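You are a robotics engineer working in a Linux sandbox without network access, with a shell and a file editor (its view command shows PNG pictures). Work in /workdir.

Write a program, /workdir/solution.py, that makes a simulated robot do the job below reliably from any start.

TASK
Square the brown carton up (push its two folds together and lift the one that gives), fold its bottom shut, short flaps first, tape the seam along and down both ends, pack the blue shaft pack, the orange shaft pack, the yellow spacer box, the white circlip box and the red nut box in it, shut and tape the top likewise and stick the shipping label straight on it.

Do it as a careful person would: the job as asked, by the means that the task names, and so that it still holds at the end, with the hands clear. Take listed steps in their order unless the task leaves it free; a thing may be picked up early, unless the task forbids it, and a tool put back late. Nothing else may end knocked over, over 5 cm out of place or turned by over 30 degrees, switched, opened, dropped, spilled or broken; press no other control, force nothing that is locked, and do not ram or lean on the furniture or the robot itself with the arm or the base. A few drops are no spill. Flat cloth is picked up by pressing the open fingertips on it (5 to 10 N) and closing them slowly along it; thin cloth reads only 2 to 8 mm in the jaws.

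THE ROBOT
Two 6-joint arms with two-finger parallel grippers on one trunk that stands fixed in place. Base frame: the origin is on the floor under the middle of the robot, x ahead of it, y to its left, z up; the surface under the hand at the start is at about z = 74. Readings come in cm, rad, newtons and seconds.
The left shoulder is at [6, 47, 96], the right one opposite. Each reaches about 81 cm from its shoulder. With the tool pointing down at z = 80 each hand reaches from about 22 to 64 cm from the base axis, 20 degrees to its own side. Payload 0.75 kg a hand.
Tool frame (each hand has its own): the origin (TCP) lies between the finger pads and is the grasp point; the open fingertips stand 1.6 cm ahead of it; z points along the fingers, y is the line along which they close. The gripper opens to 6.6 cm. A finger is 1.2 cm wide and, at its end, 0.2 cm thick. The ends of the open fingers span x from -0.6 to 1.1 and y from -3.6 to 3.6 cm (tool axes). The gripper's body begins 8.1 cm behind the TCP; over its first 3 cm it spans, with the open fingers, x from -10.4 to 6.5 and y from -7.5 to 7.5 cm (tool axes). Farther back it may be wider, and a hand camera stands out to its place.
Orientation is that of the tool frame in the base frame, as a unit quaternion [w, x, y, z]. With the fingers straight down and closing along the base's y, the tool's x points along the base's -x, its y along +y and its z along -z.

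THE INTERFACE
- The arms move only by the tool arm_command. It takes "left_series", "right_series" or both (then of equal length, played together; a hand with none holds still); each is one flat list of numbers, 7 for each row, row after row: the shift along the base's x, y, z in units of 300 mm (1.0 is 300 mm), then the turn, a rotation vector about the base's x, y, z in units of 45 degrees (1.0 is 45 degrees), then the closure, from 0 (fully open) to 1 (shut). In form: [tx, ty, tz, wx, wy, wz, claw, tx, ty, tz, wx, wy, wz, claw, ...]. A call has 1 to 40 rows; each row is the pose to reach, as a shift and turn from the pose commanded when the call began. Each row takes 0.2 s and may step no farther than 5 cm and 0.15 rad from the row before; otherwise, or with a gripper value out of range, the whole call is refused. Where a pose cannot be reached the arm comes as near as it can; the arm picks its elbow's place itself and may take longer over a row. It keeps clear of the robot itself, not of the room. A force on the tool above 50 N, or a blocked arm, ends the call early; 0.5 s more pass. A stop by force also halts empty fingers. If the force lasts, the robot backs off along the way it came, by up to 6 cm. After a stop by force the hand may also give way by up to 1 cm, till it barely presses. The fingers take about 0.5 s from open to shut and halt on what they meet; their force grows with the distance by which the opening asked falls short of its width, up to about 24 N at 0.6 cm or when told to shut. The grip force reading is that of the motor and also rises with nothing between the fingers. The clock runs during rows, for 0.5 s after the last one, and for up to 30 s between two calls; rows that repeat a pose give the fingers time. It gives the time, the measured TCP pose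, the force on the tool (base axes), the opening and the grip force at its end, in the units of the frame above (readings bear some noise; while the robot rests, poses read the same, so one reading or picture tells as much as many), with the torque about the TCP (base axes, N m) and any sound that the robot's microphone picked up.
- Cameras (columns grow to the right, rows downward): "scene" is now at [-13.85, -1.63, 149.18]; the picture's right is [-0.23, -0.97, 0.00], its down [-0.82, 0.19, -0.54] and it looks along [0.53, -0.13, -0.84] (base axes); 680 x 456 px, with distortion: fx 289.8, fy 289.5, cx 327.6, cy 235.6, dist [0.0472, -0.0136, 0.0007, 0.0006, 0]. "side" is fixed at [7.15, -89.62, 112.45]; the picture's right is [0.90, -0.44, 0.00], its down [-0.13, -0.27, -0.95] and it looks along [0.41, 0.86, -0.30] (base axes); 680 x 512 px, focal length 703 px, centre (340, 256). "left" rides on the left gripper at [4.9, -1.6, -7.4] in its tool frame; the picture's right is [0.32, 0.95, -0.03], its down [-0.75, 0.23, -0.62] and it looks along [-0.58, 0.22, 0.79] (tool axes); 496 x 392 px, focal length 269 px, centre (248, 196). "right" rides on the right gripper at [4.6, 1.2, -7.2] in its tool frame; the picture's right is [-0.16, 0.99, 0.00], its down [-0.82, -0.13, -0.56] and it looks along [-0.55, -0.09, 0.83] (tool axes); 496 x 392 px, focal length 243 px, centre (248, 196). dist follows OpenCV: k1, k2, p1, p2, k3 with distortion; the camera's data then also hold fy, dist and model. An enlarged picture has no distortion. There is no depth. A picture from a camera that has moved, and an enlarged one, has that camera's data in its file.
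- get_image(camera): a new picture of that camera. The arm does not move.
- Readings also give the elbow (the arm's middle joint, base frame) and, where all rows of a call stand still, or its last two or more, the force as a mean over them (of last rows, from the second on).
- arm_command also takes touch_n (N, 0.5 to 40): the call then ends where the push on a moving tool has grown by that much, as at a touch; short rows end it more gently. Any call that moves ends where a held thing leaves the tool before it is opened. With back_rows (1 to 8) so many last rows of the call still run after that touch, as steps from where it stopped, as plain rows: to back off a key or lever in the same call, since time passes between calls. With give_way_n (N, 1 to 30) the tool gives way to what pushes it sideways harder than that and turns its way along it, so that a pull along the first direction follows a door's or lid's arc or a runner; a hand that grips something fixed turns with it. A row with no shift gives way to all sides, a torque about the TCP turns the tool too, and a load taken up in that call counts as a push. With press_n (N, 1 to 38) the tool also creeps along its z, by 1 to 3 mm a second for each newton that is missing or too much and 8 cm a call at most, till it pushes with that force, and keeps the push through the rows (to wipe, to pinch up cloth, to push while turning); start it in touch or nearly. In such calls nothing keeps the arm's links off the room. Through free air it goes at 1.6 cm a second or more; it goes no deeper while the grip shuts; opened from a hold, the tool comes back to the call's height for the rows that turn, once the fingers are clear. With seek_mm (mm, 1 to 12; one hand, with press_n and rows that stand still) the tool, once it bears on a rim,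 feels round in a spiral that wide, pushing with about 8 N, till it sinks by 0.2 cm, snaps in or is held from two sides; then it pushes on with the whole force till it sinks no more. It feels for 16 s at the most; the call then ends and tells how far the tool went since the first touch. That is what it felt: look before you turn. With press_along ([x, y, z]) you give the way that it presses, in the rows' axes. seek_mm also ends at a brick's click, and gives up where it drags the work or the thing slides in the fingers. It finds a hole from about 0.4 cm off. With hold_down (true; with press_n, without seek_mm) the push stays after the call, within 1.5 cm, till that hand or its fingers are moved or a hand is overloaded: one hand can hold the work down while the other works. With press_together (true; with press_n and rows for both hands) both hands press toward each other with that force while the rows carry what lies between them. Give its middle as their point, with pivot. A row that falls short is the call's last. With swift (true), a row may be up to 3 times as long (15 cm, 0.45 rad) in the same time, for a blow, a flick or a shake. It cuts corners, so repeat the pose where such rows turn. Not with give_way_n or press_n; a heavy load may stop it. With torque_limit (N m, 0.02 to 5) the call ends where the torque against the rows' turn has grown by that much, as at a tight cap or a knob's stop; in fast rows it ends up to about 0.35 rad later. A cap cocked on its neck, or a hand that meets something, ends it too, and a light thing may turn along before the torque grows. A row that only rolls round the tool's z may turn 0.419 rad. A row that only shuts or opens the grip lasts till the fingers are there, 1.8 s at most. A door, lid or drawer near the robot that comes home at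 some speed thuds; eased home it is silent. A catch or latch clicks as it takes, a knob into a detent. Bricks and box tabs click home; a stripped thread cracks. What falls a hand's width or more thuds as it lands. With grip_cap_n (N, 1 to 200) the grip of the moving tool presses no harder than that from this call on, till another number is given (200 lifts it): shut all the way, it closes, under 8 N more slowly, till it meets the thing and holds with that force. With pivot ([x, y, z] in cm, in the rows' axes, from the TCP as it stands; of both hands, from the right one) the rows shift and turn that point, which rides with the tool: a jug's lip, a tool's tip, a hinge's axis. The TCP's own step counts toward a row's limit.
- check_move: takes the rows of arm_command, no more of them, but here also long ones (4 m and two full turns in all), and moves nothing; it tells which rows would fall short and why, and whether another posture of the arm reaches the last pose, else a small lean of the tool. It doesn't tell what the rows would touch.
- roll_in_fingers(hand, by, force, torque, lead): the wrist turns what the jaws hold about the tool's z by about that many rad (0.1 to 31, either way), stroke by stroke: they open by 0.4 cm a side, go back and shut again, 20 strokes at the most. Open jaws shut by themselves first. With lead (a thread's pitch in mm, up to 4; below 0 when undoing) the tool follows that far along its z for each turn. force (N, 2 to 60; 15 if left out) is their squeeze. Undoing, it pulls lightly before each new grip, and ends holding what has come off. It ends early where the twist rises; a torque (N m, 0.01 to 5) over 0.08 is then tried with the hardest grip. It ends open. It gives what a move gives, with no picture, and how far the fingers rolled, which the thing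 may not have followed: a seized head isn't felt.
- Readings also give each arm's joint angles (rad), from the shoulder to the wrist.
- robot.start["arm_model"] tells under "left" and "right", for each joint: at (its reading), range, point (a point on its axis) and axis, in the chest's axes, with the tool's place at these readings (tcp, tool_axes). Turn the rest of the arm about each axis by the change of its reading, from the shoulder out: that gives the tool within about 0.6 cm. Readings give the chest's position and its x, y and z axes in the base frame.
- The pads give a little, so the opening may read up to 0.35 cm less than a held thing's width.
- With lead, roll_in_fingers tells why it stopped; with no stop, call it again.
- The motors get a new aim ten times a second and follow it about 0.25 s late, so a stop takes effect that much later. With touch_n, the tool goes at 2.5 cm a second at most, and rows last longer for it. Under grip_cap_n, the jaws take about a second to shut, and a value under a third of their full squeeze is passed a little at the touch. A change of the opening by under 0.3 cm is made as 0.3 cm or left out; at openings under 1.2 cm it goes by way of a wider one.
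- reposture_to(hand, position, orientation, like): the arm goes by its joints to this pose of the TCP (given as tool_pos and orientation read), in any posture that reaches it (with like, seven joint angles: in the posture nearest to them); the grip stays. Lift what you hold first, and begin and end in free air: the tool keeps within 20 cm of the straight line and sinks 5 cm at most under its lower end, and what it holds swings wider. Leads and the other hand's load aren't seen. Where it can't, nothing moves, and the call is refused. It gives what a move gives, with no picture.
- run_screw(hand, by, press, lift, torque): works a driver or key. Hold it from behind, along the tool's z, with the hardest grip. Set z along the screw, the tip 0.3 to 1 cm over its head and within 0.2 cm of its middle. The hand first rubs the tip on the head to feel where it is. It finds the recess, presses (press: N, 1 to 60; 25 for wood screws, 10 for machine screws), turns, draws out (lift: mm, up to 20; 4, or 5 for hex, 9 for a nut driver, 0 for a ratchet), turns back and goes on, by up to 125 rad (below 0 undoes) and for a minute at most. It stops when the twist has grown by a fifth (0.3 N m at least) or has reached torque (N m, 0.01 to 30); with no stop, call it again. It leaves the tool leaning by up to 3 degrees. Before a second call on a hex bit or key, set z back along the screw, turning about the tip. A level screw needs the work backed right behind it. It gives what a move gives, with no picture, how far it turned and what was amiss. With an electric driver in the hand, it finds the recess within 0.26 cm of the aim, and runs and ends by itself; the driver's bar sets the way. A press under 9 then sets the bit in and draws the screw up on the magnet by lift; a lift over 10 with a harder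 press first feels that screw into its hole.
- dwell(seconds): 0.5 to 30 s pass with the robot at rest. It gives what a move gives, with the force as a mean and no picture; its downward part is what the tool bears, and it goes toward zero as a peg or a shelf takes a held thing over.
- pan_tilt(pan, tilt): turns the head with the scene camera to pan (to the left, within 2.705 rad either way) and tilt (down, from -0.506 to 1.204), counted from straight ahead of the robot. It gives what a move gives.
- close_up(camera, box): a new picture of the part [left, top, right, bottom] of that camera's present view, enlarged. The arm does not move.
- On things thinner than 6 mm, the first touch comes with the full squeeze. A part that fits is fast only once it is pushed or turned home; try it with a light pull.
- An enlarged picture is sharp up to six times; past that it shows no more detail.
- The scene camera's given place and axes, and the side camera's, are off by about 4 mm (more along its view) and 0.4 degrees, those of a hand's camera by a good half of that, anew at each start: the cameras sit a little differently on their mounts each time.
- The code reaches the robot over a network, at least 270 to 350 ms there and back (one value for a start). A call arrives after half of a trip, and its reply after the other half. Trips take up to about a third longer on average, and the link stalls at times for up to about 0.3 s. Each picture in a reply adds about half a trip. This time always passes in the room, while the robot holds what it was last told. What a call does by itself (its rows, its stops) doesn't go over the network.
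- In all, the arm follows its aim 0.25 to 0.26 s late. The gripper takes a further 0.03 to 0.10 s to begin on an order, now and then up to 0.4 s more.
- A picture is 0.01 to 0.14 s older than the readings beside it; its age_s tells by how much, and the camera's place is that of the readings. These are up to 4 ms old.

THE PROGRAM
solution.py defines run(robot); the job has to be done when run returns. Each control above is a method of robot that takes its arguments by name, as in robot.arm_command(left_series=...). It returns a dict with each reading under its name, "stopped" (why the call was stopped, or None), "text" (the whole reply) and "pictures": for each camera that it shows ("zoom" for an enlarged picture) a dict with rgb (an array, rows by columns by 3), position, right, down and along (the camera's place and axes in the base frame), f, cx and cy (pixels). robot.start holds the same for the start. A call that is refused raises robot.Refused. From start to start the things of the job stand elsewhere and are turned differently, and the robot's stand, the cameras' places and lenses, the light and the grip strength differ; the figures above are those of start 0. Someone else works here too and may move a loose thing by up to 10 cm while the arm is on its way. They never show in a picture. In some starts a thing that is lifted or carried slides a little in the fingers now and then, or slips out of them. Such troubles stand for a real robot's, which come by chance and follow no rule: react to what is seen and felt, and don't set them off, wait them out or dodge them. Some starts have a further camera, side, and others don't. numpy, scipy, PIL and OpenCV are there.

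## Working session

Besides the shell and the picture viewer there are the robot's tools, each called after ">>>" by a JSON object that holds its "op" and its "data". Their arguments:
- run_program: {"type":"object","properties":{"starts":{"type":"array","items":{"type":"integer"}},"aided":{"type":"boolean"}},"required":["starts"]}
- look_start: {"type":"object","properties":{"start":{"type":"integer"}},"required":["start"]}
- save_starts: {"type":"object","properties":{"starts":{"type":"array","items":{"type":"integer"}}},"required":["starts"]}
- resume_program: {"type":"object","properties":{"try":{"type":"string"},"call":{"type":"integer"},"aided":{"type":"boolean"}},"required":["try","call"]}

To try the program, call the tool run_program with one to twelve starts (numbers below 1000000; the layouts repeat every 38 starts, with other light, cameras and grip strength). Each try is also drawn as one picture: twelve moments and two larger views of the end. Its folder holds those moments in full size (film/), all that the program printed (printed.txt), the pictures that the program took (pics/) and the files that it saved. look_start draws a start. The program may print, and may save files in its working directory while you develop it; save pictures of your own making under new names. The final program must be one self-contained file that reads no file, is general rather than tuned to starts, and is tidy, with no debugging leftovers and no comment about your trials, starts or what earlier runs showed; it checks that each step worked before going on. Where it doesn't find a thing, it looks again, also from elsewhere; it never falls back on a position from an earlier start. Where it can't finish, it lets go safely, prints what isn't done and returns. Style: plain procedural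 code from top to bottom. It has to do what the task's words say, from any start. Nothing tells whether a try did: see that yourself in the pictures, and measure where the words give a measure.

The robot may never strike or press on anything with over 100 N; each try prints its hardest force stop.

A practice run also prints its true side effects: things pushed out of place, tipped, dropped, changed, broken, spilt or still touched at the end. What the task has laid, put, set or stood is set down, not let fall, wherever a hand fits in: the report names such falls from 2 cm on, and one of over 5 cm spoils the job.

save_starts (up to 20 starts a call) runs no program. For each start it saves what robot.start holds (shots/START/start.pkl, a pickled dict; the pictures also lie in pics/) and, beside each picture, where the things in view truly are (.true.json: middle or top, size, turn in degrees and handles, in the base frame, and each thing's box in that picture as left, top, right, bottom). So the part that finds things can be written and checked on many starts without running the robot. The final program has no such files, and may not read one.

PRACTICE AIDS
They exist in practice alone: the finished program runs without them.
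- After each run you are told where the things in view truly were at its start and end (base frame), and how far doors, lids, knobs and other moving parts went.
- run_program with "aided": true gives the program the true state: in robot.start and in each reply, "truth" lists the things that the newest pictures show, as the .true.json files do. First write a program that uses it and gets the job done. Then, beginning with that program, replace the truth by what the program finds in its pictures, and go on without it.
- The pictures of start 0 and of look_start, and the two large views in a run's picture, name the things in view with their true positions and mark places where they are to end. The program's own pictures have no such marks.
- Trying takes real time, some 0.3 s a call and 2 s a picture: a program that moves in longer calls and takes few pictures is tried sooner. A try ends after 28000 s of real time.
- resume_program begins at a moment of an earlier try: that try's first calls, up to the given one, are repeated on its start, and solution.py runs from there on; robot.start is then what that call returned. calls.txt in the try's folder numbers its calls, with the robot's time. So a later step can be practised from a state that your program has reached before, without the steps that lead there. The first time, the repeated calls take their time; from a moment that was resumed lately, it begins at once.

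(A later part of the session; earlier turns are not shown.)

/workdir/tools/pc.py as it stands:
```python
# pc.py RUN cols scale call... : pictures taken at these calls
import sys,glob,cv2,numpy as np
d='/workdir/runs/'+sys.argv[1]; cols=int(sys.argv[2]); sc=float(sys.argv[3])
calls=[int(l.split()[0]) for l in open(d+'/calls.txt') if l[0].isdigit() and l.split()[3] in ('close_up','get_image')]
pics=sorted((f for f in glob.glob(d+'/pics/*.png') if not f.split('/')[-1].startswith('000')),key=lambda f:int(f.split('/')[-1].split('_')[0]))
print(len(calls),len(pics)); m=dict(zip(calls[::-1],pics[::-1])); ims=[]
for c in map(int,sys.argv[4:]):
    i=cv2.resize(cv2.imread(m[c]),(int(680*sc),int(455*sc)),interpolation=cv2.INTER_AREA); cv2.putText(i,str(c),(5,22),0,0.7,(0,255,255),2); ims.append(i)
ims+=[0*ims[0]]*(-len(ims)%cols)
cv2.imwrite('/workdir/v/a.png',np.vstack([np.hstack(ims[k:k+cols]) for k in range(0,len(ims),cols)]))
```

```bash
cd /workdir && sed -n 215,495p prog/l_pack.py
```

```text
            return among_boxes
    return None


def draw_nearer(name, draws, grip):
    """A pack is too heavy to lift at arm's length, so it is first drawn nearer by one end."""
    hand = draws[0][0]
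    note("draw", name, hand, draws[0][1], "".join({8: "L", -8: "R", 3: "p", -3: "X"}[sum(s)] for s in draws[0][2]), grip)  # dev
    park(OTHER[hand])
    come_around(hand, name, lambda: drawing_route(name, draws[0], grip))
    route = drawing_route(name, draws[0], grip)
    move(step=0.9, hold=1, **{hand: route[2:4]})
    squeeze(hand, name)
    show("end grip", [hand])  # dev
    if not gripped(hand, name):
        raise Trouble(f"the {name} is not in the jaws")
    move(step=0.4, hold=1, push={hand: world["weights"][name] / 2 * Z}, **{hand: [(*route[4][:2], 0)]})
    move(step=0.8, swing=3, **{hand: [(*pose[:2], 0) for pose in route[5:-3]]})
    show("drawn", [hand])  # dev
    move(step=0.4, push={hand: 0 * Z}, **{hand: [(*route[-3][:2], 0)]})
    move(hold=3, **{hand: [(*route[-2][:2], 5.5)]})
    move(**{hand: [(*route[-1][:2], 5.5)]})
    note_place(name, stages_of(name, draws[:1])[-1])
    note("expected", things[name][0], yaw_of(things[name][1][:, 0]))  # dev
    if not confirmed(name, look(hand)):
        park(hand)
        find(name)


def raking_route(name, side, share, yaw, angle, beyond):
    """Poses that hook the shut fingers over a thing's top edge on one side, and draw it back, though not against the mat's edge."""
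    (middle, axes, half), away = things[name], heading(yaw)
    fingers, spot = tool(lean(away, angle), x=-Z), half * share * heading(side + 90)
    tip = spot + half * (heading(side) + Z) + beyond * (away - 0.33 * Z) - 0.6 * fingers[:, 0]
    pull = np.clip(abs(gap_to(middle + axes @ (spot - half * heading(side)), [world["mat"]])), 1.5, 4)
    return [in_frame(things[name], tip - back * away + up * Z, fingers, 0) for back, up in ((4, 7), (0, 2), (0, 0), (pull, 0), (pull, 5))]


def raking_plan(name):
    """The hand, and the numbers for the raking route, with which a thing is raked onto free table; or None."""
    middle, axes, half = things[name]
    spots = list(itertools.product((90, 270), (0.8, -0.8, 0.92, -0.92))) * (name in PACKS) + [(side, 0) for side in (0, 90, 180, 270)]
    for beyond, angle, swivel, hand, (side, share) in itertools.product((1, 0.6), (54, 61, 48), (0, 8, -8, 16, -16), HANDS, spots):
        yaw = swivel + yaw_of((middle - shoulder(hand)) @ axes + half * share * heading(side + 90))
        route = raking_route(name, side, share, yaw, angle, beyond)
        raked_part = (route[3][0] * FLAT + middle * Z - 3 * axes @ heading(yaw), axes, np.minimum(half, 4))
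        if heading(yaw) @ heading(side) > 0.75 and gap_to_others(name, raked_part) > 0.3 and room_along(hand, route, (name, "table", *HANDS)) > -0.3:
            return hand, (side, share, yaw, angle, beyond)
    return None


def rake_nearer(name):
    """What lies too far off to be gripped is raked a little nearer."""
    plan = raking_plan(name)
    note("rake", name, plan)  # dev
    if not plan:
        raise Trouble(f"the {name} is out of reach")
    hand, way = plan
    park(OTHER[hand])
    come_around(hand, name, lambda: raking_route(name, *way))
    route = raking_route(name, *way)
    move(step=0.5, **{hand: route[2:3]})
    exert(**{hand: -10 * Z})
    move(step=0.3, **{hand: route[3:4]})
    exert(**{hand: 0 * Z})
    move(**{hand: route[4:]})
    park(hand)
    find(name)


def can_lift(hand, name, grip, share=1.0):
    """Whether a hand has the strength to lift a box where it lies, if it weighs this share of what is reckoned."""
    return strength_to_spare(hand, *around(things[name], *grip)[:2], share * world["weights"][name]) > 0


def moving_plan(name, suits):
    """The hand, grip and block with which a box gets to a free spot that suits(block), near to the left arm, or None."""
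    def with_fingers(block):
        return (*block[:2], block[2] + 1.6 * Y)

    def awkwardness(hand, grip):
        lack = -min(strength_to_spare(hand, *around(things[name], *grip)[:2], weight_to_allow(name) + 1.5), 0)
        return abs(grip[1]) + 3 * abs(grip[2]) + 3 * min(lack, 15)

    @functools.cache
    def movable(hand, grip):
        return can_lift(hand, name, grip, 0.75) or shifting_plan(name, hand, grip) is not None

    middle, _, half = things[name]
    others = [with_fingers(things[box]) for box in BOXES if box != name and box in solids]
    spots = np.array(sorted(itertools.product(range(22, 60), range(-10, 51), [middle[2]]), key=lambda spot: length(spot[:2] - BOX_CORNER)))
    spots = spots[(gap_to(spots, [world["table top"]]) < -3.2) & (gap_to(spots, all_but(name)) > 4.5)]
    rooms = {hand: {grip: room_to_grip(hand, name, things[name], grip) for grip in sorted(MOVING_GRIPS, key=functools.partial(awkwardness, hand))}
             for hand in HANDS}
    for least, hand in itertools.product((0.5, 0, -0.4, -0.7, -1), HANDS):
        grips = {}
        for grip in (grip for grip, room in rooms[hand].items() if room > least and movable(hand, grip)):
            grips.setdefault((*grip[:2], 0), grip)
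        for spot, yaw in itertools.product(spots if grips else (), (90, -90, 60, -120, 120, -60, 0, 180)):
            goal = (spot, turn(Z, yaw), half)
            if gap_to(outline_of(goal), others).min() > 1 and gap_to_others(name, with_fingers(goal)) > 1 and suits(goal):
                for squared in likely_grips(hand, name, goal, list(grips), 0, 0):
                    if room_to_grip(hand, name, goal, squared) > 0.7:
                        return hand, grips[squared], goal
    return None


def shifting_plan(name, hand, grip):
    """The shifts along the shortest free way of a box to where the hand can lift it and need not lean across it, or None."""
    block, squared = things[name], (*grip[:2], 0)
    least_gaps = np.minimum(gaps_to(outline_of(block), all_but(name)).min(1) - 0.3, 0.8)
    least_room = min(room_to_grip(hand, name, block, grip) - 0.3, 0.3)
    queue, seen = [(0, [(0, 0, 0)])], set()
    while queue:
        far, shifts = heapq.heappop(queue)
        if shifts[-1] in seen or far > 30:
            continue
        seen.add(shifts[-1])
        stage = (block[0] + shifts[-1], *block[1:])
        if ((far and gap_to(stage[0], [world["table top"]]) > -4) or (gaps_to(outline_of(stage), all_but(name)).min(1) < least_gaps).any()
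                or room_to_grip(hand, name, stage, grip) < least_room):
            continue
        if far > 1.5 and likely_grips(hand, name, stage, [squared], 0, world["weights"][name]) and room_to_grip(hand, name, stage, squared) > 0.9:
            return np.array(shifts)
        for step in itertools.product((-1, 0, 1), (-1, 0, 1), [0]):
            heapq.heappush(queue, (far + np.hypot(*step[:2]), shifts + [tuple(np.add(shifts[-1], step))]))
    return None


def shift_box(name, hand, grip, shifts):
    """Shifts a box just above the table, so that it cannot fall."""
    reach_round(hand, name, lambda: route_around(things[name], grip))
    close_on(hand, name)
    move(step=0.6, **{hand: [shifted(hand, shift) for shift in (*(shifts + 0.5 * Z), shifts[-1])]})
    show("shifted", [hand])  # dev
    leave(hand, (things[name][0] + shifts[-1], *things[name][1:]))
    park(hand)
    if not confirmed(name, look_closely(corners_of(*things[name]), 5)):
        raise Trouble(f"the {name} has not come along")


def move_aside(name, hand, grip, goal):
    """Carries a box to the goal. One that is too heavy at its reach, or would drop from fingers that lean across it, is first shifted nearer."""
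    note("aside", name, hand, grip, things[name][0], goal[0], yaw_of(goal[1][:, 0]))  # dev
    if (abs(grip[2]) > 7 or not can_lift(hand, name, grip)) and (shifts := shifting_plan(name, hand, grip)) is not None:
        note("SHIFT", shifts[-1], len(shifts))  # dev
        shift_box(name, hand, grip, shifts)
        grip = (*grip[:2], 0)
    if abs(grip[2]) > 7: note("NOSHIFT")  # dev
    take(hand, name, lambda: route_around(things[name], grip))
    put_down(hand, goal)
    park(hand)


def well_placed(name, zones, margin, block):
    """Whether a box would be out of the zones, and could be taken while the carton stands open at the packing place."""
    if gap_to(outline_of(block), zones).min() < margin:
        return False
    with carton_imagined(world["packing place"], SPREAD, SHUT):
        return any(room_to_grip("left", name, block, grip) > 0.8 for grip in likely_grips("left", name, block, MOVING_GRIPS, 0, 0))


def clear_boxes(zones, rounds):
    """Moves the boxes out of the zones. From the second round on, all are moved closer together to make room."""
    boxes = sorted((name for name in BOXES if name in solids), key=lambda name: length(find(name)[0][:2] - BOX_CORNER))
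    for k, name in enumerate(boxes * rounds):
        misplaced = [box for box in boxes if not well_placed(box, zones, 0, things[box])]
        if name in misplaced or (misplaced and k >= len(boxes)):
            plan = moving_plan(name, functools.partial(well_placed, name, zones, 0.7))
            if plan and (name in misplaced or length(plan[2][0] - things[name][0]) > 1.2):
                move_aside(name, *plan)


def make_room():
    """Moves the boxes away from where the carton is going to be handled."""
    middle, axes, _ = find(CARTON)
    needed = [(middle - 24 * axes[:, 0], axes, np.array([4.0, 3.0, 9.0])), (middle - 22 * axes[:, 0], axes, np.array([3.5, 13.5, 9.0])),
              (*standing_frame(*world["packing place"]), CARTON_HALF + [2, 2, 20])]
    clear_boxes(needed, 3)
    if any(gap_to(outline_of(things[name]), needed).min() < -1 for name in BOXES):
        raise Trouble("a box is in the carton's way")


def shift_carton(place):
    note("CARTON", place)  # dev
    carry_by_flaps(place)
    for hand in HANDS:
        park(hand)


def bring_nearer(name, slots):
    """Takes one step toward having a thing where it can be packed. If the carton is in the way, it is taken aside meanwhile."""
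    def detour():
        return name in BOXES and moving_plan(name, lambda block: can_be_packed(name, block, slots, 0))

    aside = stands_at(world["taping place"])
    if aside and can_be_packed(name, things[name], slots, 0.3):
        return shift_carton(world["packing place"])
    if moving := detour():
        return move_aside(name, *moving)
    if drawing := cleared_drawing_plan(name, slots, True):
        return draw_nearer(name, *drawing)
    with carton_imagined(world["taping place"], world["upper flaps"], SHUT):
        more_room_aside = not aside and clear_of_carton(things[name]) and (detour() or plan_without_boxes(name, slots, True))
    if more_room_aside:
        return shift_carton(world["taping place"])
    if drawing := cleared_drawing_plan(name, slots, False):
        return draw_nearer(name, *drawing)
    return rake_nearer(name)


def slipped_in(name, slots):
    """Looks whether a thing that has left the fingers over the carton lies in it. If so, it is noted as packed."""
    (middle, axes, half), carton = things[name], things[CARTON]
    if gap_to(middle, [carton]) > 0:
        return False
    slot = min(slots, key=lambda slot: length(carton[0] + carton[1] @ slot - middle))
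    start = middle * FLAT + (carton[0][2] + slot[2] + half[2]) * Z
    for hand in HANDS:
        if view := peek(hand, start):
            _, agreement, seen = best_fit(view, name.split()[0], hidden_part(view), lambda n: as_parts([(start + n[:3], axes @ turn(Z, n[3]), half)]),
                                          [[0, 0, 0, yaw] for yaw in (0, 15, -15)], [1.5, 1.5, 0.3, 10], 0.4)
            dev_view("slipped", view); note("slipped in", name, agreement, seen)  # dev
            park(hand)
            if agreement > 0.55 and seen > 0.3:
                world["packed"][name] = slot
                del solids[name]
                return True
    return False


def put_in(name, slots, hand, grip, slot, slant):
    """Carries a thing into its slot. If it swings in the jaws on the way, it goes to the free slot where it comes down flattest."""
    def route():
        return route_into(hand, name, slot, slant, slant - held_at, arms[hand]["weight point"], 0)

    ways_in = [way for way in itertools.product(slots, range(-32, 49, 4)) if room_to_lower(hand, name, *way, 0) > 0.2] + [(slot, slant)]
    held_at = grip[1]
    park(OTHER[hand])
    take(hand, name, lambda: route_around(things[name], grip))
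    try:
        travel(hand, route())
    except Trouble:
        if name in PACKS and gripped(hand, name):   # the arm could not raise it
            world["weights"][name] += 0.8
        raise
    see_in_hand(hand)
    held_at = np.degrees(np.arctan2(*-arms[hand]["grip"][1][2, ::2]))
    if abs(held_at - grip[1]) > 12:
        slot, slant = min(ways_in, key=lambda way: abs(way[1] - held_at))
        note("SWUNG", held_at, slot, slant)  # dev
        travel(hand, route())
    see_standing()
    above, nearly, down = route()
    move(step=1, hold=1, **{hand: [above, nearly]})
    move(step=0.4, hold=1, **{hand: [down]})
    show("down", [hand]); dev_inside(hand)  # dev
    if held_up_by(hand) > (1.4 if name in PACKS else 0.9) or not gripped(hand, name):
        raise Trouble(f"the {name} does not get down into the carton")
    width, from_neighbour = float(reading(hand, "width")), 0.18 * slot[1] * things[CARTON][1][:, 1]
    release(hand, min(width + 0.4, FULL_OPENING))
    world["packed"][name] = slot
    move(step=0.15, hold=1, **{hand: [shifted(hand, from_neighbour, min(width + 1.2, FULL_OPENING))]})
    move(step=1.2, **{hand: [(*above[:2], arms[hand]["opening"])]})
    dev_inside(hand)  # dev
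    park(hand)


def pack(name):
    """Puts a pack or box into the carton, after bringing it to where a hand can lift it."""
    slots = [slot for slot in (PACK_SLOTS if name in PACKS else BOX_SLOTS) if slot not in world["packed"].values()]
    see_standing()
    if name in world["packed"] or slipped_in(name, slots):
        return None
    find(name)
    for _ in range(12):
        if plan := packing_plan(name, things[name], slots):
            note("plan", name, plan)  # dev
            return put_in(name, slots, *plan)
        bring_nearer(name, slots)
    raise Trouble(f"no hand can bring the {name} to the carton")
```

```bash
cd /workdir && grep -n "stopped\|left the" runs/160_start768005/calls.txt | head; N=$(grep "left the" runs/160_start768005/calls.txt | head -1 | cut -d' ' -f1); echo $N; awk '$2>1520 && $2<1680' runs/160_start768005/calls.txt | cut -c1-100 | paste - - - ; ls runs/160_start768005 runs/160_start768005/film
```

```text
624 1524.2 s arm_command	625 1524.6 s close_up	626 1525.2 s close_up
627 1531.0 s arm_command	628 1533.1 s arm_command	629 1534.3 s arm_command
630 1536.7 s arm_command	631 1538.4 s arm_command	632 1543.0 s arm_command
633 1547.9 s arm_command	634 1548.4 s close_up	635 1549.2 s close_up
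636 1553.8 s arm_command	637 1554.2 s get_image	638 1556.4 s arm_command
639 1556.7 s get_image	640 1559.9 s arm_command	641 1562.0 s arm_command
642 1564.2 s arm_command	643 1566.8 s arm_command	644 1569.0 s arm_command
645 1571.1 s arm_command	646 1573.6 s arm_command	647 1581.8 s arm_command
648 1583.5 s arm_command	649 1585.4 s arm_command	650 1586.7 s arm_command
651 1588.7 s arm_command	652 1590.2 s arm_command	653 1592.5 s arm_command
654 1593.7 s reposture_to	655 1598.3 s arm_command	656 1599.6 s arm_command
657 1601.4 s arm_command	658 1602.8 s arm_command	659 1605.1 s arm_command
660 1605.5 s close_up	661 1606.4 s close_up	662 1611.6 s arm_command
663 1612.0 s get_image	664 1617.4 s arm_command	665 1618.7 s pan_tilt
666 1619.1 s get_image	667 1619.6 s close_up	668 1620.2 s close_up
669 1620.7 s close_up	670 1621.5 s close_up	671 1624.6 s arm_command
672 1625.0 s get_image	673 1628.4 s arm_command	674 1628.7 s get_image
675 1633.2 s arm_command	676 1633.6 s get_image	677 1637.4 s arm_command
678 1637.7 s get_image	679 1639.0 s reposture_to	680 1643.2 s arm_command
681 1643.5 s get_image	682 1648.6 s arm_command	683 1649.0 s get_image
684 1652.6 s arm_command	685 1653.0 s get_image	686 1656.3 s arm_command
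687 1656.7 s get_image	688 1661.2 s arm_command	689 1664.7 s arm_command
690 1666.3 s pan_tilt	691 1666.7 s get_image	692 1667.2 s close_up
693 1667.8 s close_up	694 1668.4 s close_up	695 1669.2 s close_up
696 1671.4 s arm_command	697 1672.7 s arm_command	698 1674.4 s arm_command
699 1675.7 s arm_command	700 1677.6 s arm_command	701 1679.0 s arm_command
runs/160_start768005:
calls.txt
film
film.png
pics
printed.txt
solution.py

runs/160_start768005/film:
00_0s.png
01_65s.png
02_165s.png
03_330s.png
04_637s.png
05_875s.png
06_1087s.png
07_1497s.png
08_1776s.png
09_1931s.png
10_2055s.png
11_2150s.png
```

```bash
cd /workdir && sed -n 1,110p prog/l_pack.py
```

```text
# ------------------------------------------------------------------ packing

FLOOR = BOARD / 2 - HINGE_HEIGHTS[1]
# Where things go in the carton, as u, w and the height that they rest on: the packs side by side, the boxes in a row on them.
PACK_SLOTS = [(0, across, FLOOR) for across in (2.5, -2.5)]
BOX_SLOTS = [(way, 0, FLOOR + 2.8) for way in (8.8, -8.2, 0.3)]
BOX_CORNER = np.array([28.0, 32.0])   # boxes that are in the way go as near to here as they can
# Ways to take a pack or box, the easiest first: from which end, and how far the hand leans along it and across it.
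MOVING_GRIPS = sorted(itertools.product((0, 180), range(-32, 57, 8), (0, 7, -7, 13, -13, 20, -20, 26, -26)),
                      key=lambda grip: abs(grip[1]) + 3 * abs(grip[2]))
LIFTING_GRIPS = [grip for grip in MOVING_GRIPS if grip[1] <= 32]
DRAWING_GRIPS = sorted(itertools.product((0, 180), range(-12, 49, 12), (0, 9, -9, 18, -18, 25, -25, 31, -31, 34, -34)),
                       key=lambda grip: abs(grip[1] - 13) + 3 * abs(grip[2]))


def splay_flaps():
    """Bends the upper flaps outward to give a hand room between them."""
    see_standing()
    bend_flaps_outward(X, -Y)
    for hand in HANDS:
        park(hand)
    see_standing(SPREAD, (SPREAD[0], *OPEN[1:]))
    if max(world["upper flaps"][::2]) > -4:
        raise Trouble("the flaps do not stay apart")


@functools.cache
def leaning_fingers(end, slant, sideways):
    return turn(Z, end) @ turn(X, sideways) @ tool(lean(X, slant), x=-X)


def around(block, end, slant, sideways, back=0.0, offset=0.0, play=1.8):
    """A pose with a finger on each side of a pack or box. The hand leans by slant along it and by sideways across it."""
    half = block[2]
    opening = min(2 * half[1] + play, FULL_OPENING)
    fingers = leaning_fingers(end, slant, sideways)
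    lowest = 0.55 + (opening / 2 - 0.6) * abs(cos_sin(sideways)[1]) + 0.6 * abs(cos_sin(slant)[1])
    depth = 0.4 + min(half[2] - lowest, 0.8)
    return in_frame(block, [offset, 0, 0.4] - (depth / fingers[2, 2] + back) * fingers[:, 2], fingers, opening)


def route_around(block, grip, offset=0.0):
    return [around(block, *grip, back, offset, play) for back, play in ((10, 1.8), (3.5, 1.8), (0, 1.8), (0, 0.8))]


def weight_to_allow(name):
    """A box may weigh nearly as much as a pack."""
    return max(world["weights"][name], 4.3)


def likely_grips(hand, name, block, grips, offset, weight, margin=0.08, least=0.0):
    """Those of the grips that a hand has the reach, the strength and the room for."""
    fingers = block[1] @ np.array([leaning_fingers(*grip) for grip in grips])
    tips = block[0] + offset * block[1][:, 0] + 0.4 * Z - fingers[:, :, 2] / fingers[:, 2:, 2] / 2
    joints = postures_for(hand, tips, fingers)
    fit = (joint_margin(joints).max(1) > margin) & (strength_to_spare(hand, tips, fingers, weight) > 0.3)
    if fit.any():
        fit[fit] = clearance(hand, joints[fit, 0], 2 * block[2][1] + 1, (name, "table", *HANDS)) > least
    return list(itertools.compress(grips, fit))


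def room_to_grip(hand, name, block, grip):
    """How much room a hand has to take a pack or box that lies like this block."""
    return room_along(hand, route_around(block, grip) + [around((block[0] + 5 * Z, *block[1:]), *grip)], (name, "table", *HANDS))


def route_into(hand, name, slot, slant, pitch, carried_at, opening):
    """Poses that lower a thing, whose middle is at carried_at in the tool's axes, into a slot. The hand leans to the carton's middle."""
    inward, half = SIDE[hand] * X, things[name][2]
    fingers = turn(X, 4.6 * slot[1]) @ tool(lean(inward, slant), x=-inward)
    return [on_carton(slot + (half[2] + 0.3 + 0.1 * abs(slot[1]) + up) * Z - fingers @ carried_at, fingers, opening)
            for up in (15 - slot[2] + half[0] * abs(cos_sin(pitch)[1]), 2, 0)]


def room_to_lower(hand, name, slot, slant, pitch):
    return room_along(hand, route_into(hand, name, slot, slant, pitch, -0.8 * Z, 2 * things[name][2][1] + 1), ("table", *HANDS))


def packing_plan(name, block, slots, reserve=0.0):
    """The best hand, grip, slot and slant in the carton for a thing that lies like this block, or None."""
    @functools.cache
    def room_at_table(hand, grip):
        return room_to_grip(hand, name, block, grip)

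    def awkwardness(hand, grip, slot, slant):
        roll = 4.6 * slot[1] * SIDE[hand] - grip[2]
        return abs(grip[1]) + 3 * abs(grip[2]) + abs(roll) + 5 * abs(slant - grip[1]) + 40 * slots.index(slot) * (name in BOXES)

    grips, room_in_carton = upright(LIFTING_GRIPS, 13 if name in PACKS else 7), functools.cache(room_to_lower)
    plans = sorted(((hand, grip, slot, grip[1] + pitch) for hand in HANDS
                    for grip in likely_grips(hand, name, block, grips, 0, weight_to_allow(name) + 0.4 * reserve)
                    for slot in slots for pitch in (0, 4, -8, 8, -16)), key=lambda plan: awkwardness(*plan))
    for least, least_inside in ((1.0, 0.3), (0.2 + 0.7 * reserve, 0.35 * reserve - 0.1), (0.2 + 0.7 * reserve, 1.45 * reserve - 1.2)):
        for hand, grip, slot, slant in plans:
            if room_at_table(hand, grip) > least and room_in_carton(hand, name, slot, slant, slant - grip[1]) > least_inside:
                return hand, grip, slot, slant
    return None


def clear_of_carton(block):
    return gap_to(outline_of(block), [things[CARTON]]).min() > 1.2


def can_be_packed(name, block, slots, reserve):
    """Whether a thing that lies like this block could be packed. A carton that was taken aside counts as brought back."""
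    if not stands_at(world["taping place"]):
        return packing_plan(name, block, slots, reserve)
    with carton_imagined(world["packing place"], world["upper flaps"], SHUT):
        return clear_of_carton(block) and packing_plan(name, block, slots, reserve)
```

```bash
cd /workdir && python3 tools/pc.py 160_start768005 3 0.62 634 635 637 639 660 663
```

```text
333 333
```

View /workdir/v/a.png

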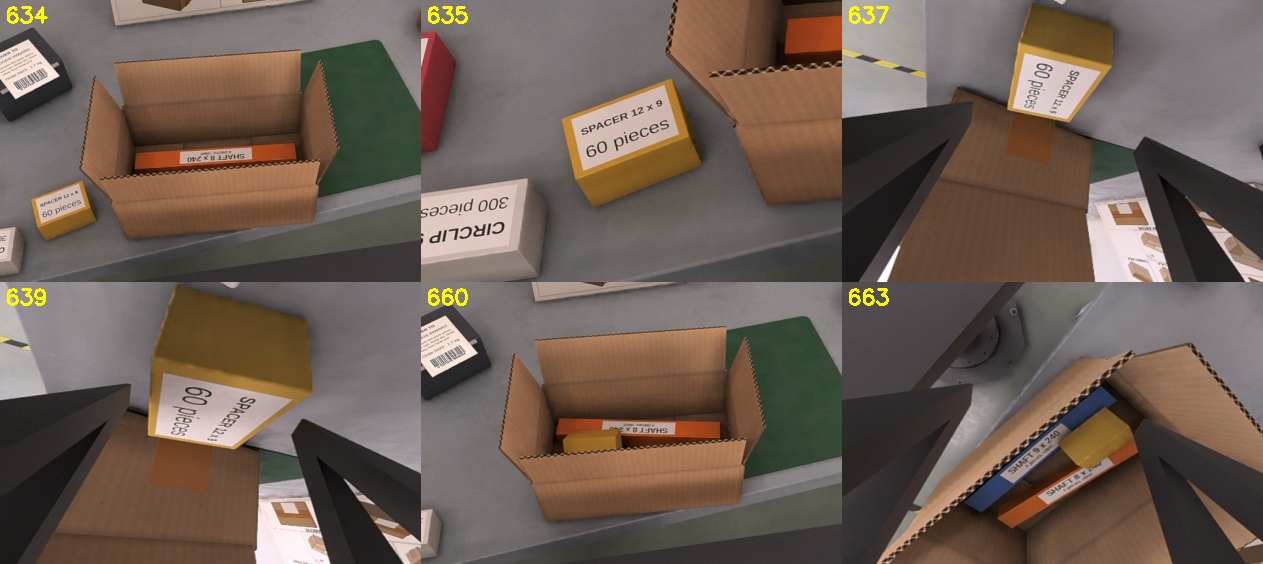

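```bash
cd /workdir && cat exp/probe.py; echo ----; cat tools/build.py; echo ----; cat prog/dev.py; echo ---; cat exp/stick3.py
```

```text
def run(robot):
    s = robot.start
    for h in ("left", "right"): print(h, *[s[f"{h}_{k}"] for k in ("tool_pos", "joint angles", "wrist_force", "wrist_torque", "width")])
    print(s["stopped"])
    for cam in ("scene", "right", "left"):
        r = robot.get_image(camera=cam)
    robot.close_up(camera="scene", box=[200, 120, 460, 294])
----
# build.py final | build.py [exp.py|-] [run call]
import sys,base64,glob,zlib,re
src='\n\n'.join(open(f).read() for f in sorted(glob.glob('/workdir/prog/[a-z]_*.py')))
a=sys.argv[1:]
if a[:1]==['final']:
    open('/workdir/solution.py','w').write(''.join(l for l in src.splitlines(True) if not l.rstrip().endswith('# dev'))); sys.exit()
import os
if os.environ.get('Q'):
    src=''.join((l.replace('look("scene"); ','').replace('; dev_inside(hand)','') if l.rstrip().endswith('# dev') else l) for l in src.splitlines(True) if not re.match(r'\s*dev_(gun|inside|label)\(',l))
st=''
if len(a)>2: st=base64.b64encode(zlib.compress(open(sorted(glob.glob(f'/workdir/runs/{a[1]}*/state_{a[2]}.pkl'),key=len)[0],'rb').read())).decode()
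job='job=whole=run\n'+(open(a[0]).read() if a and a[0]!='-' else '')
open('/workdir/solution.py','w').write(src+open('/workdir/prog/dev.py').read()+f'\nSTATE={st!r}\n'+job+'\ndef run(robot): dev_main(robot, job)\n')
----


# ---- dev only
import pickle, base64, json, builtins, time, traceback, zlib
np.set_printoptions(precision=2, suppress=True, linewidth=220)
DEV = {'n': 0, 'truth': {}, 'clock': 0}
_log = open('log.txt', 'w'); _jl = open('joints.txt', 'w')
def _f(a):
    if isinstance(a, (float, np.floating)): return f'{a:.2f}'
    if isinstance(a, dict): return '{' + ' '.join(f'{k}:{_f(v)}' for k, v in a.items()) + '}'
    if isinstance(a, (list, tuple)): return '(' + ' '.join(_f(v) for v in a) + ')'
    return str(a)
def note(*a): builtins.print(DEV['n'], *map(_f, a), file=_log, flush=True)
def dev_reply(control, r):
    DEV['n'] += 1; DEV['clock'] = r.get('clock', DEV['clock'])
    link['sounds'] = link.get('sounds', '') + ' '.join(re.findall(r'heard.*', r['text']))
    for t in r.get('truth') or []: DEV['truth'][t['name']] = dict(t, n=DEV['n'])
    if control not in ('get_image', 'close_up', 'pan_tilt'):
        extra = [l[:170] for l in r['text'].split('\n') if l and not l.startswith(('clock', 'left_', 'right_', 'chest', 'head', 'left joints', 'right joints', 'stops so far'))]
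        if extra: note('!', extra)
def dev_moved(hand, row, stop, options):
    builtins.print(json.dumps([DEV['n'], hand, list(row), list(joints_now(hand)), list(reading(hand, 'wrist_force')), bool(stop), bool(arms[hand]['exact']), bool(arms[hand]['holds'])]), file=_jl, flush=True)
    if np.abs(joints_now(hand) - row[6:12]).max() > 0.3 and not stop: note('OFF POSTURE', hand, joints_now(hand), row[6:12])
def dev_unreachable(hand, cut):
    o = postures_for(hand, cut[0], cut[1]); m = joint_margin(o); k = m.max(1).argmin()
    note('UNREACHABLE', hand, 'now', arms[hand]['joints'], 'worst', k, len(o), cut[0][k], o[k, 0], o[k, 1], 'first', o[0, 0], 'last', o[-1, 0])
def dev_state(): return dict(arms=arms, world=world, solids=solids, things=things, DEV=DEV, link={k: v for k, v in link.items() if k != 'robot'})
def ckpt(name=''):
    pickle.dump(dev_state(), open(f"state_{DEV['n']}.pkl", 'wb')); note('CKPT', name, 't', DEV['clock'], 'cpu', time.process_time())
def dev_resume(robot):
    s = pickle.loads(zlib.decompress(base64.b64decode(STATE)))
    for k, v in s.items(): globals()[k].update(v)
    link['robot'] = robot
    for h in HANDS:
        if 'weight' not in arms[h]: let_go_of_load(h)
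        if 'aim' not in arms[h]: arms[h]['aim'] = arms[h]['joints'] - joint_lag(h, arms[h]['joints'], arms[h]['way'])
    world.setdefault('packed', {}); world.setdefault('weights', dict(LIKELY_WEIGHTS)); world.setdefault('corner angle', 2.0)
    if 'mat' not in world: note_table(np.array([42.1, -8.5, world['table']]), turn(Z, -94.6))
    globals()['wake_up'] = lambda robot: None
    if not things:
        old = dict(solids); solids.clear()
        for n, b in old.items():
            if n != 'feeder': note_place(n, b)
def dev_view(tag, view, **more):
    v = dict(view); v['rgb'] = cv2.imencode('.png', view['rgb'])[1]
    pickle.dump(dict(tag=tag, view={k: x for k, x in v.items() if k == 'rgb' or np.size(x) < 50}, **dev_state(), **more), open(f"view_{DEV['n']:04d}_{tag}.pkl", 'wb'))
def show(tag='', hands=HANDS):
    for h in hands:
        p, R = pose_now(h); pc, Rc, _ = pose_sent(h)
        note(tag, h[0], 'p', p, 'dp', p - pc, 'dR', np.degrees(vector_of(R @ Rc.T)).round(1), 'F', reading(h, 'wrist_force'), 'w', reading(h, 'width'))
def angles(tag=''):
    T = DEV['truth']; c = T.get('brown carton')
    if c: note(tag, 'carton', c['centre'], c['yaw'], c['tilt'], '' if c['n'] == DEV['n'] else '(old)', {k[13:].replace(' flap', '').replace('bottom', 'B').replace('top', 'T').replace(' ', ''): str(t['now']) for k, t in sorted(T.items()) if 'now' in t and t['n'] == DEV['n'] and min(abs(t['now']), abs(t['now'] - 90)) > 1.5})
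def dev_main(robot, job):
    try:
        if STATE: dev_resume(robot)
        for t in robot.start.get('truth') or []: DEV['truth'][t['name']] = dict(t, n=DEV['n'])
        job(robot)
    except Exception as e:
        note('CRASH', type(e).__name__, str(e)[:250], [f'{f.name}:{f.lineno}' for f in traceback.extract_tb(e.__traceback__)][1:])
        if 'Rb' in str(type(robot)): raise
    ckpt('end')
def dev_spotted(name, view, fit):
    t = DEV['truth'].get(name.replace('white ship', 'ship')); m, ax, half = things[name]; e = ''
    if t and t['n'] == DEV['n']:
        c = np.array(t['centre']) + (8 * heading(t['yaw']) + 0.3 * Z if name == CARTON else 0); d = m - c
        e = ('err', d - DEV.get('gauge', 0), round((yaw_of(ax[:, 0]) - t['yaw'] + 45) % 90 - 45, 1))
        if name == CARTON and world['table felt'] and 'gauge' not in DEV: DEV['gauge'] = d
    if world['table felt']: note('spotted', name, view['camera'], fit[0], fit[1], m, round(yaw_of(ax[:, 0]), 1), *e)
def dev_gun(tag):
    look_closely(corners_of(*things[CARTON]), 25); g = DEV['truth'].get(GUN); snd = (link['sounds'].count('rip'), 'snap' * link['sounds'].count('snap'))
    M, B, _ = things[CARTON]; p, R = pose_now('right'); pc, Rc, _ = pose_sent('right'); w = arms['right']['working point']; c = DEV['truth'][CARTON]
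    c = np.array(c['centre']) + DEV['gauge'] + 8.2 * heading(c['yaw'] + 90); r = ''
    if g and g['n'] == DEV['n']:
        C = np.array(g['centre']); d = unit(np.array(g['handles'][0]) - C); m, ax = carried_frame('right')
        z = unit(ax[:, 2] - d * (ax[:, 2] @ d)); a = -turn(z, -10.4) @ d; r = (C + 14.5 * a - 5.15 * np.cross(z, a) + DEV['gauge'] - M) @ B
    note(tag, 'true', r, 'model', (p + R @ w - M) @ B, 'sent', (pc + Rc @ w - M) @ B, 'w', reading('right', 'width'), 'carton', (c - M) @ B, *snd)
def dev_off(name, block):
    t = DEV['truth'].get(name.replace('white ship', 'ship'))
    return ('off', (block[0] - t['centre'] - DEV['gauge']) @ block[1]) if t and t['n'] == DEV['n'] else ''
def dev_inside(hand):
    dev_view('inside', look(hand)); M, B, _ = things[CARTON]
    note('inside', [(n.split()[0], (t['centre'] + DEV['gauge'] - M) @ B, t['yaw'], t.get('tilt')) for n in PACKS + BOXES + ('shipping label',) for t in [DEV['truth'].get(n)] if t and t['n'] == DEV['n'] and length(t['centre'] - M) < 16])
def dev_steps(steps): return steps[len(steps) - DEV.get('left', len(steps)):]
def dev_trouble(e):
    note('TROUBLE', str(e)[:250], [f'{f.name}:{f.lineno}' for f in traceback.extract_tb(e.__traceback__)][1:]); ckpt('trouble')
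    DEV['troubles'] = DEV.get('troubles', 0) + 1
    if 'Rb' in str(type(link['robot'])) or DEV['troubles'] > DEV.get('allow', 7): raise e
    dev_view('trouble', look_closely(np.array([45, 0, 78]), 32))
def dev_label(tag):
    p = pose_now('left')[0] if tag != 'stuck' else things[CARTON][0]
    dev_view('label', look_closely(p, 14)); t = DEV['truth'].get('shipping label'); M, B, _ = things[CARTON]
    if t and t['n'] == DEV['n']: note('label', tag, (t['centre'] + DEV['gauge'] - M) @ B, t['yaw'], t['tilt'], t['foot_top_z'] - M[2], 'carton', yaw_of(B[:, 0]))
---
def adopt(robot):
    link['readings']={k:v for k,v in robot.start.items() if k.startswith(HANDS)}
    for h in HANDS:
        let_go_of_load(h); take_stock(h); a=arms[h]; a['opening']=min(reading(h,'width'),6.6); a['push']=0*Z
def job(robot):
    adopt(robot); h='left'
    p,R,_=pose_sent(h); q,Q,_=astride_long_flap(h,80,4.5,0.35,0); m,ax,half=things[CARTON]
    T=turn(Z,yaw_of(R[:,2])-yaw_of(Q[:,2])); things[CARTON]=(p+T@(m-q),T@ax,half); note('frame',things[CARTON][0],np.degrees(vector_of(R@(T@Q).T)))
    look('scene'); angles('start')
    for roll in (80,45,20):
        route = [astride_long_flap(h, roll, 4.5, up, back) for up, back in ((0.35, 0), (4.5 / 8.5, 0), (0.75, 2.5), (1.2, 8))]
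        c0=np.array(DEV['truth'][CARTON]['centre'])
        move(step=0.4, swing=4, hold=1, **{h: route[:1]}); look('scene'); angles('rolled'); show()
        move(step=1, **{h: route[1:3]}); look('scene'); angles('back'); show()
        d=(np.array(DEV['truth'][CARTON]['centre'])-c0)*FLAT; things[CARTON]=(things[CARTON][0]+d,*things[CARTON][1:])
        if length(d)<1.2: break
    move(step=1, **{h: route[3:]}); look('scene'); angles('out'); show()
```

```bash
cd /workdir && cat prog/h_shut.py && sed -n 205,262p runs/160_start231396/calls.txt | cut -c1-60 | paste - - - -
```

```text
# ------------------------------------------------------------------ folding the flaps

def on_carton(tip, fingers, opening, hand="right"):
    """A pose that is given in the carton's own frame; for the left hand, turned by half a turn about the carton's middle."""
    middle, axes, _ = things[CARTON]
    axes = axes @ turn(Z, 180 * (hand == "left"))
    return middle + axes @ tip, axes @ fingers, opening


def with_both(pose, rows, **how):
    """Moves both hands through pose(hand, *row) for each of the rows."""
    move(**how, **{hand: [pose(hand, *row) for row in rows] for hand in HANDS})


def slanted_routes(pose, slants, rows, hands=HANDS):
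    """{hand: poses} through pose(hand, slant, *row), at the first of the slants with which that arm has room."""
    def route(hand, slant):
        return [pose(hand, slant, *row) for row in rows]

    return {hand: route(*most_room(hand, [(hand, slant) for slant in slants], route, AT_WORK, 0.3)[1]) for hand in hands}


def behind_short_flap(hand, slant, angle, back=0.0):
    """A pose with both fingertips on the outside of a short flap.

    While it is steep, the pads bear on it high up, so that the carton cannot slip sideways and fold flat between the hands.
    """
    tip = turn(Y, -angle) @ [np.interp(angle, [45, 90], [0.3, 0.7]), 0, np.interp(angle, [55, 90], [6.3, 5])]
    fingers = tool(lean(-X, np.interp(angle, [-20, 0, 22, 45], [slant, 73, 58, slant])), x=-Z)
    return on_carton([END + back, 0, HINGE_HEIGHTS[1]] + tip, fingers, 5.6, hand)


def inside_flap(hand, slant, outward, angle, up=0.0):
    """A pose with the fingertips on the inside of a flap that leans out by this angle."""
    c, s = cos_sin(angle)
    return on_carton(outward * (CARTON_HALF - 0.9 + 6 * s) + (4.9 + 6 * c + up) * Z, tool(lean(-X, slant), x=X), 0, hand)


def astride_long_flap(hand, roll, opening, up, back=0.0, aside=3.2):
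    """A pose with one finger outside a long flap and the other, whose place is given, over the short flap beside it."""
    fingers = turn(Y, 62) @ turn(Z, -roll) @ tool(-Z, x=X)
    return on_carton([END - 4.3 + back, -aside, HINGE_HEIGHTS[1] + up] + opening / 2 * fingers[:, 1], fingers, opening, hand)


def astride_seam(hand, slant, up, opening=5.0, aside=0.0):
    """A pose with a fingertip over each long flap: for the right hand near the middle, for the left one at its end."""
    return on_carton([4 if hand == "right" else 11, -aside, CARTON_HALF[2] + 0.3 + up], tool(lean(-X, slant), x=X), opening, hand)


def bend_flaps_outward(*ways):
    """Bends the short flaps (X) or the long ones (-Y) outward: opposite ones at once, so that the pushes balance."""
    rows = [(ways[0], -30, 5)] + [(way, angle) for way in ways for angle in (-25, 0, 20, 36, 37, 36, 10, -25)] + [(ways[-1], -25, 5)]
    along(come_to_carton(lambda: slanted_routes(inside_flap, (35, 43, 50, 58, 65), rows)), 1, None, step=0.9)


def crease_short_flaps():
    """Folds both short flaps in at once. They spring back half way. A long flap that leans inward would block them."""
    if max(world["upper flaps"][::2]) > 3.5:
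        bend_flaps_outward(-Y)
        see_standing(np.where([1, 0, 1, 0], -10, world["upper flaps"]))
    rows = [(-20, 2.5), (-20, 0.5)] + [(angle,) for angle in (0, 22, 45, 70, 90, 110, 80, 45)] + [(45, 6)]
    routes = come_to_carton(lambda: slanted_routes(behind_short_flap, (50, 44, 56, 38), rows))
    near, _, far, _ = world["upper flaps"]
    along(routes, 1, -3, step=0.8)
    blocked = max(map(held_up_by, HANDS)) > 2
    look("scene"); angles("shorts"); show("creased")  # dev
    along(routes, -3, None, step=1.2)
    world["upper flaps"] = (min(near, 3), 55, min(far, 3), 55)
    if blocked:
        raise Trouble("the short flaps do not fold in")


def drawing_over_route(hand):
    """Poses that take a hand astride its long flap: from above or, if that leans inward already, from the end."""
    angle = world["upper flaps"][2 * (hand == "left")]
    if angle > 15:
        rows = [(48, 6.6, up, back) for up, back in ((1.4, 8), (1.2, 4), (1.2, 0))]
    else:
        rows = [(20, 6.6, up, back, 4.6 - 0.11 * np.clip(angle, -25, 3)) for up, back in ((4.3, 7.5), (4.3, 2), (3.2, 0))]
        rows += [(20, 6.6, -0.8), (35, 6.6, -0.3)]
    return [astride_long_flap(hand, *row) for row in rows + [(48, 6.6, 0, 0, 3.7), (62, 6.6, 0.2, 0, 3.6), (80, 6.6, 0.3)]]


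def draw_long_flaps_over():
    """Each hand holds a short flap down with one finger, and draws a long flap over it with the other.

    The push keeps the carton from turning; under a harder one the lower finger would dig into the card.
    """
    routes = come_to_carton(lambda: {hand: drawing_over_route(hand) for hand in HANDS})
    along(routes, 1, 4, step=1.2)
    exert(left=-16 * Z, right=-16 * Z)
    along(routes, 4, None, step=1, swing=3.5, push={hand: things[CARTON][1] @ [0, -4 * SIDE[hand], -16] for hand in HANDS})
    show("rolled"); look("scene"); angles()  # dev
    for _ in range(3):
        with_both(astride_long_flap, [(80, opening, 0.3) for opening in (6.6, 4.6, 2.2)], step=0.3, hold=3, push=dict.fromkeys(HANDS, -12 * Z))
        show("closed")  # dev
        see_standing((70, 90, 70, 90), spread=3)
        if max(reading(hand, "width") for hand in HANDS) < 2.75:
            return
        with_both(astride_long_flap, [(80, 6.6, 0.3)], step=0.3, push=dict.fromkeys(HANDS, -16 * Z))
    raise Trouble("the long flaps do not come over the short ones")


def leave_long_flap(hand, opening, rolls=(80, 45, 20)):
    """Draws a hand out toward the carton's end. The jaws open only as it rises, or they would drive the lower finger into the card.

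    A finger that has caught there stays behind or takes the carton along. It comes free when it is rolled.
    """
    for roll in rolls:
        if roll == 80:
            rows = [(3.2, 0.7), (3.2, 0.9, 1.5), (opening, 1.2, 1.8)]
        else:
            rows = [(opening, 0.35), (opening, 0.35), (opening, 0.7)]
        move(step=0.3, swing=4, push={hand: 0 * Z}, **{hand: [astride_long_flap(hand, roll, *row) for row in rows + [(opening, 1.2, 2.8)]]})
        with contextlib.suppress(Trouble):
            see_standing(world["upper flaps"], (45, 88, 68, 90), (68, 88, 68, 90))
        behind = abs((pose_now(hand)[0] - astride_long_flap(hand, roll, opening, 1.2, 2.8)[0]) @ things[CARTON][1][:, 0])
        show("leaving", [hand]); note("behind", hand, behind)  # dev
        if behind < 1.4:
            break
        note("RETRY finger caught")  # dev
    move(step=1, **{hand: [astride_long_flap(hand, roll, opening, 1.2, 8)]})


def press_long_flaps_down():
    """The right hand takes both long flaps over from above, and presses them shut once the left hand is out."""
    leave_long_flap("right", 6.6)
    see_standing((40, 88, 68, 90), (30, 86, 65, 90), (-25, 86, 68, 90))
    if world["upper flaps"][0] < 20:
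        raise Trouble("the near flap has not come over")
    route = [astride_seam("right", 45, up, 6.6, aside) for up, aside in ((10, 3.5), (6, 3), (5.2, 0), (1.5, -0.2))]
    travel("right", route)
    move(step=0.8, right=route[1:])
    look("scene"); angles("astride"); show("astride", ["right"])  # dev
    leave_long_flap("left", 4.5)
    look("scene"); angles("fork out")  # dev
    move(step=0.5, right=[astride_seam("right", 45, 0.5, 6.6), astride_seam("right", 45, 0, 6.6)])
    exert(right=-12 * Z)
    show("held", ["right"])  # dev
    if held_up_by("right") > 1.2:
        raise Trouble("the flaps do not go down")
    see_shut()


def hold_shut():
    """The left hand's pads hold the long flaps and the carton down."""
    routes = come_to_carton(lambda: slanted_routes(astride_seam, (17, 19, 22, 26, 32), [(4,), (-0.1,)], ["left"]), see_shut)
    along(routes, 1, None, step=0.8)
    exert(left=-22 * Z)
    show("held", ["left"])  # dev


def fold_shut():
    """Folds the short flaps in and the long ones over them. The left hand stays and holds these down."""
    if world["upper flaps"][2] > 72:
        return hold_shut()
    if max(world["upper flaps"][::2]) <= 15:
        crease_short_flaps()
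    ckpt("creased")  # dev
    try:
        draw_long_flaps_over()
        ckpt()  # dev
        press_long_flaps_down()
    except Trouble:
        for hand in HANDS[::-1]:
            if length(pose_now(hand)[0] - astride_long_flap(hand, 60, 5, 0, 1.5)[0]) < 4:
                leave_long_flap(hand, 6.6, (45, 20))
        raise
    hold_shut()
    exert(right=0 * Z)
    move(right=[shifted("right", 5 * Z)])
    park("right")
    see_shut()
205 424.1 s arm_command	206 428.8 s arm_command	207 432.2 s arm_command	208 432.5 s close_up
209 435.4 s arm_command	210 438.7 s arm_command	211 439.0 s close_up	212 441.9 s arm_command
213 445.1 s arm_command	214 445.4 s close_up	215 448.2 s arm_command	216 453.5 s arm_command
217 453.8 s close_up	218 457.2 s arm_command	219 462.6 s arm_command	220 462.9 s close_up
221 469.8 s arm_command	222 470.1 s close_up	223 473.4 s arm_command	224 475.3 s arm_command
225 476.5 s arm_command	226 478.1 s arm_command	227 482.8 s arm_command	228 484.0 s arm_command
229 485.6 s arm_command	230 492.9 s arm_command	231 494.1 s arm_command	232 495.8 s arm_command
233 497.0 s arm_command	234 498.6 s arm_command	235 498.9 s close_up	236 503.1 s close_up
237 503.6 s close_up	238 506.2 s arm_command	239 507.4 s arm_command	240 509.1 s arm_command
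241 510.3 s arm_command	242 511.9 s arm_command	243 513.1 s arm_command	244 514.7 s arm_command
245 515.9 s arm_command	246 517.6 s arm_command	247 517.9 s close_up	248 521.9 s close_up
249 524.2 s arm_command	250 525.5 s arm_command	251 527.1 s arm_command	252 528.3 s arm_command
253 529.9 s arm_command	254 531.1 s arm_command	255 532.8 s arm_command	256 534.0 s arm_command
257 535.6 s arm_command	258 535.9 s close_up	259 539.8 s close_up	260 542.2 s arm_command
261 543.4 s arm_command	262 545.0 s arm_command		
```

View /workdir/runs/160_start231396/film.png

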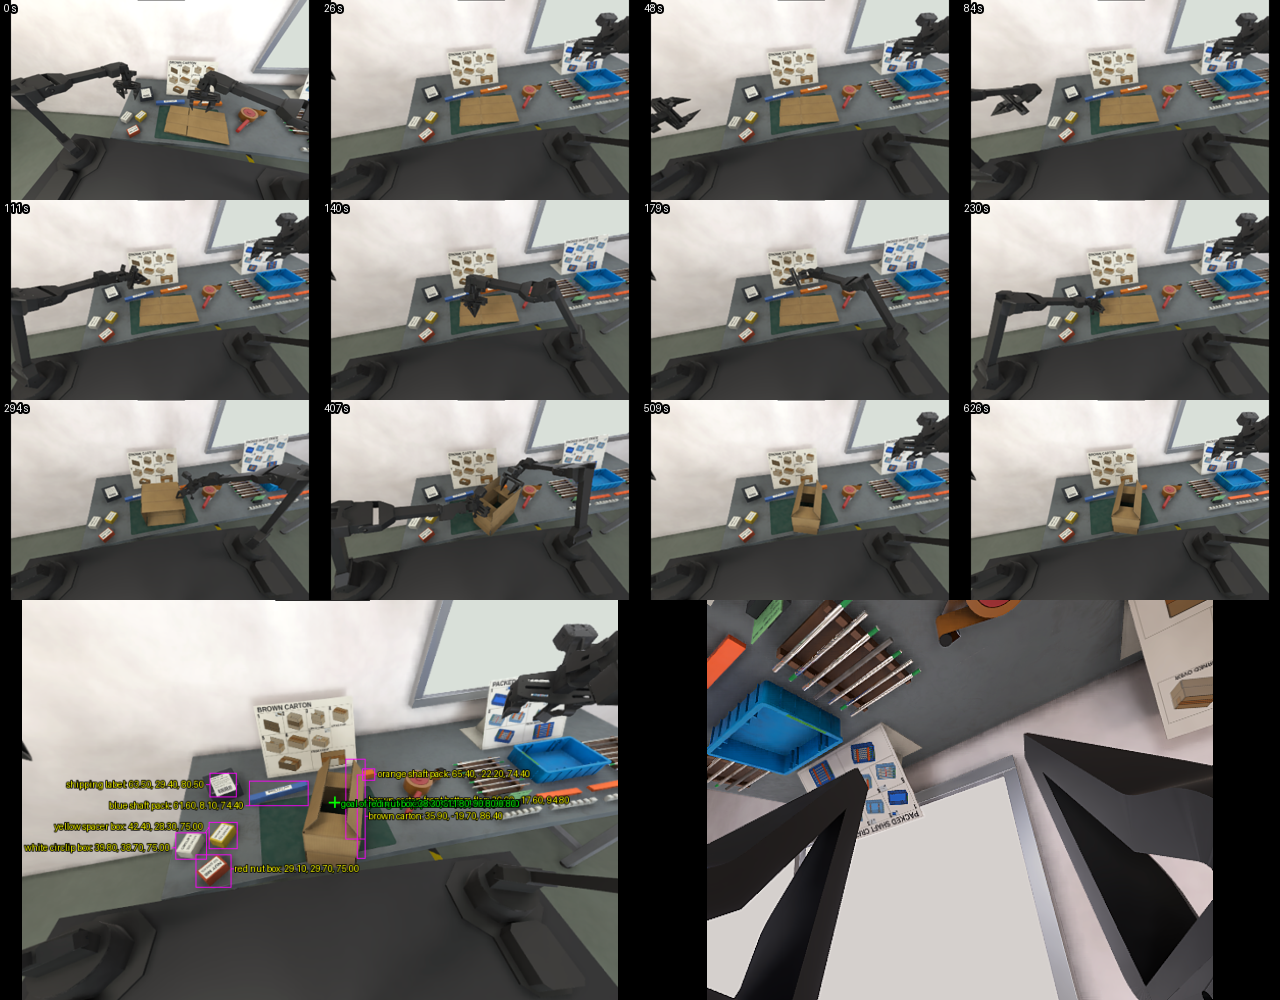

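```bash
cd /workdir && sed -n 160,204p runs/160_start231396/calls.txt | cut -c1-60 | paste - - - - && C=$(awk '$4=="close_up" && $1>185 && $1<237 {print $1}' runs/160_start231396/calls.txt | tail -12 | tr '\n' ' ') && echo $C && python3 tools/pc.py 160_start231396 4 0.5 $C
```

```text
160 312.0 s arm_command	161 313.2 s arm_command	162 314.9 s arm_command	163 318.9 s arm_command
164 320.1 s arm_command	165 322.0 s arm_command	166 323.2 s arm_command	167 324.8 s arm_command
168 326.1 s arm_command	169 327.9 s arm_command	170 328.2 s close_up	171 338.4 s arm_command
172 345.4 s arm_command	173 345.7 s close_up	174 347.5 s arm_command	175 349.5 s arm_command
176 351.2 s arm_command	177 358.4 s arm_command	178 360.0 s arm_command	179 362.5 s arm_command
180 364.9 s arm_command	181 365.2 s close_up	182 365.9 s close_up	183 367.5 s arm_command
184 368.8 s arm_command	185 369.1 s close_up	186 370.9 s arm_command	187 372.9 s arm_command
188 374.5 s arm_command	189 379.4 s arm_command	190 381.0 s arm_command	191 383.4 s arm_command
192 385.2 s arm_command	193 385.5 s close_up	194 386.3 s close_up	195 393.5 s arm_command
196 397.8 s arm_command	197 398.1 s close_up	198 407.4 s arm_command	199 409.0 s arm_command
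200 412.1 s arm_command	201 416.5 s arm_command	202 418.6 s arm_command	203 418.9 s close_up
204 422.3 s arm_command			
193 194 197 203 208 211 214 217 220 222 235 236
111 111
```

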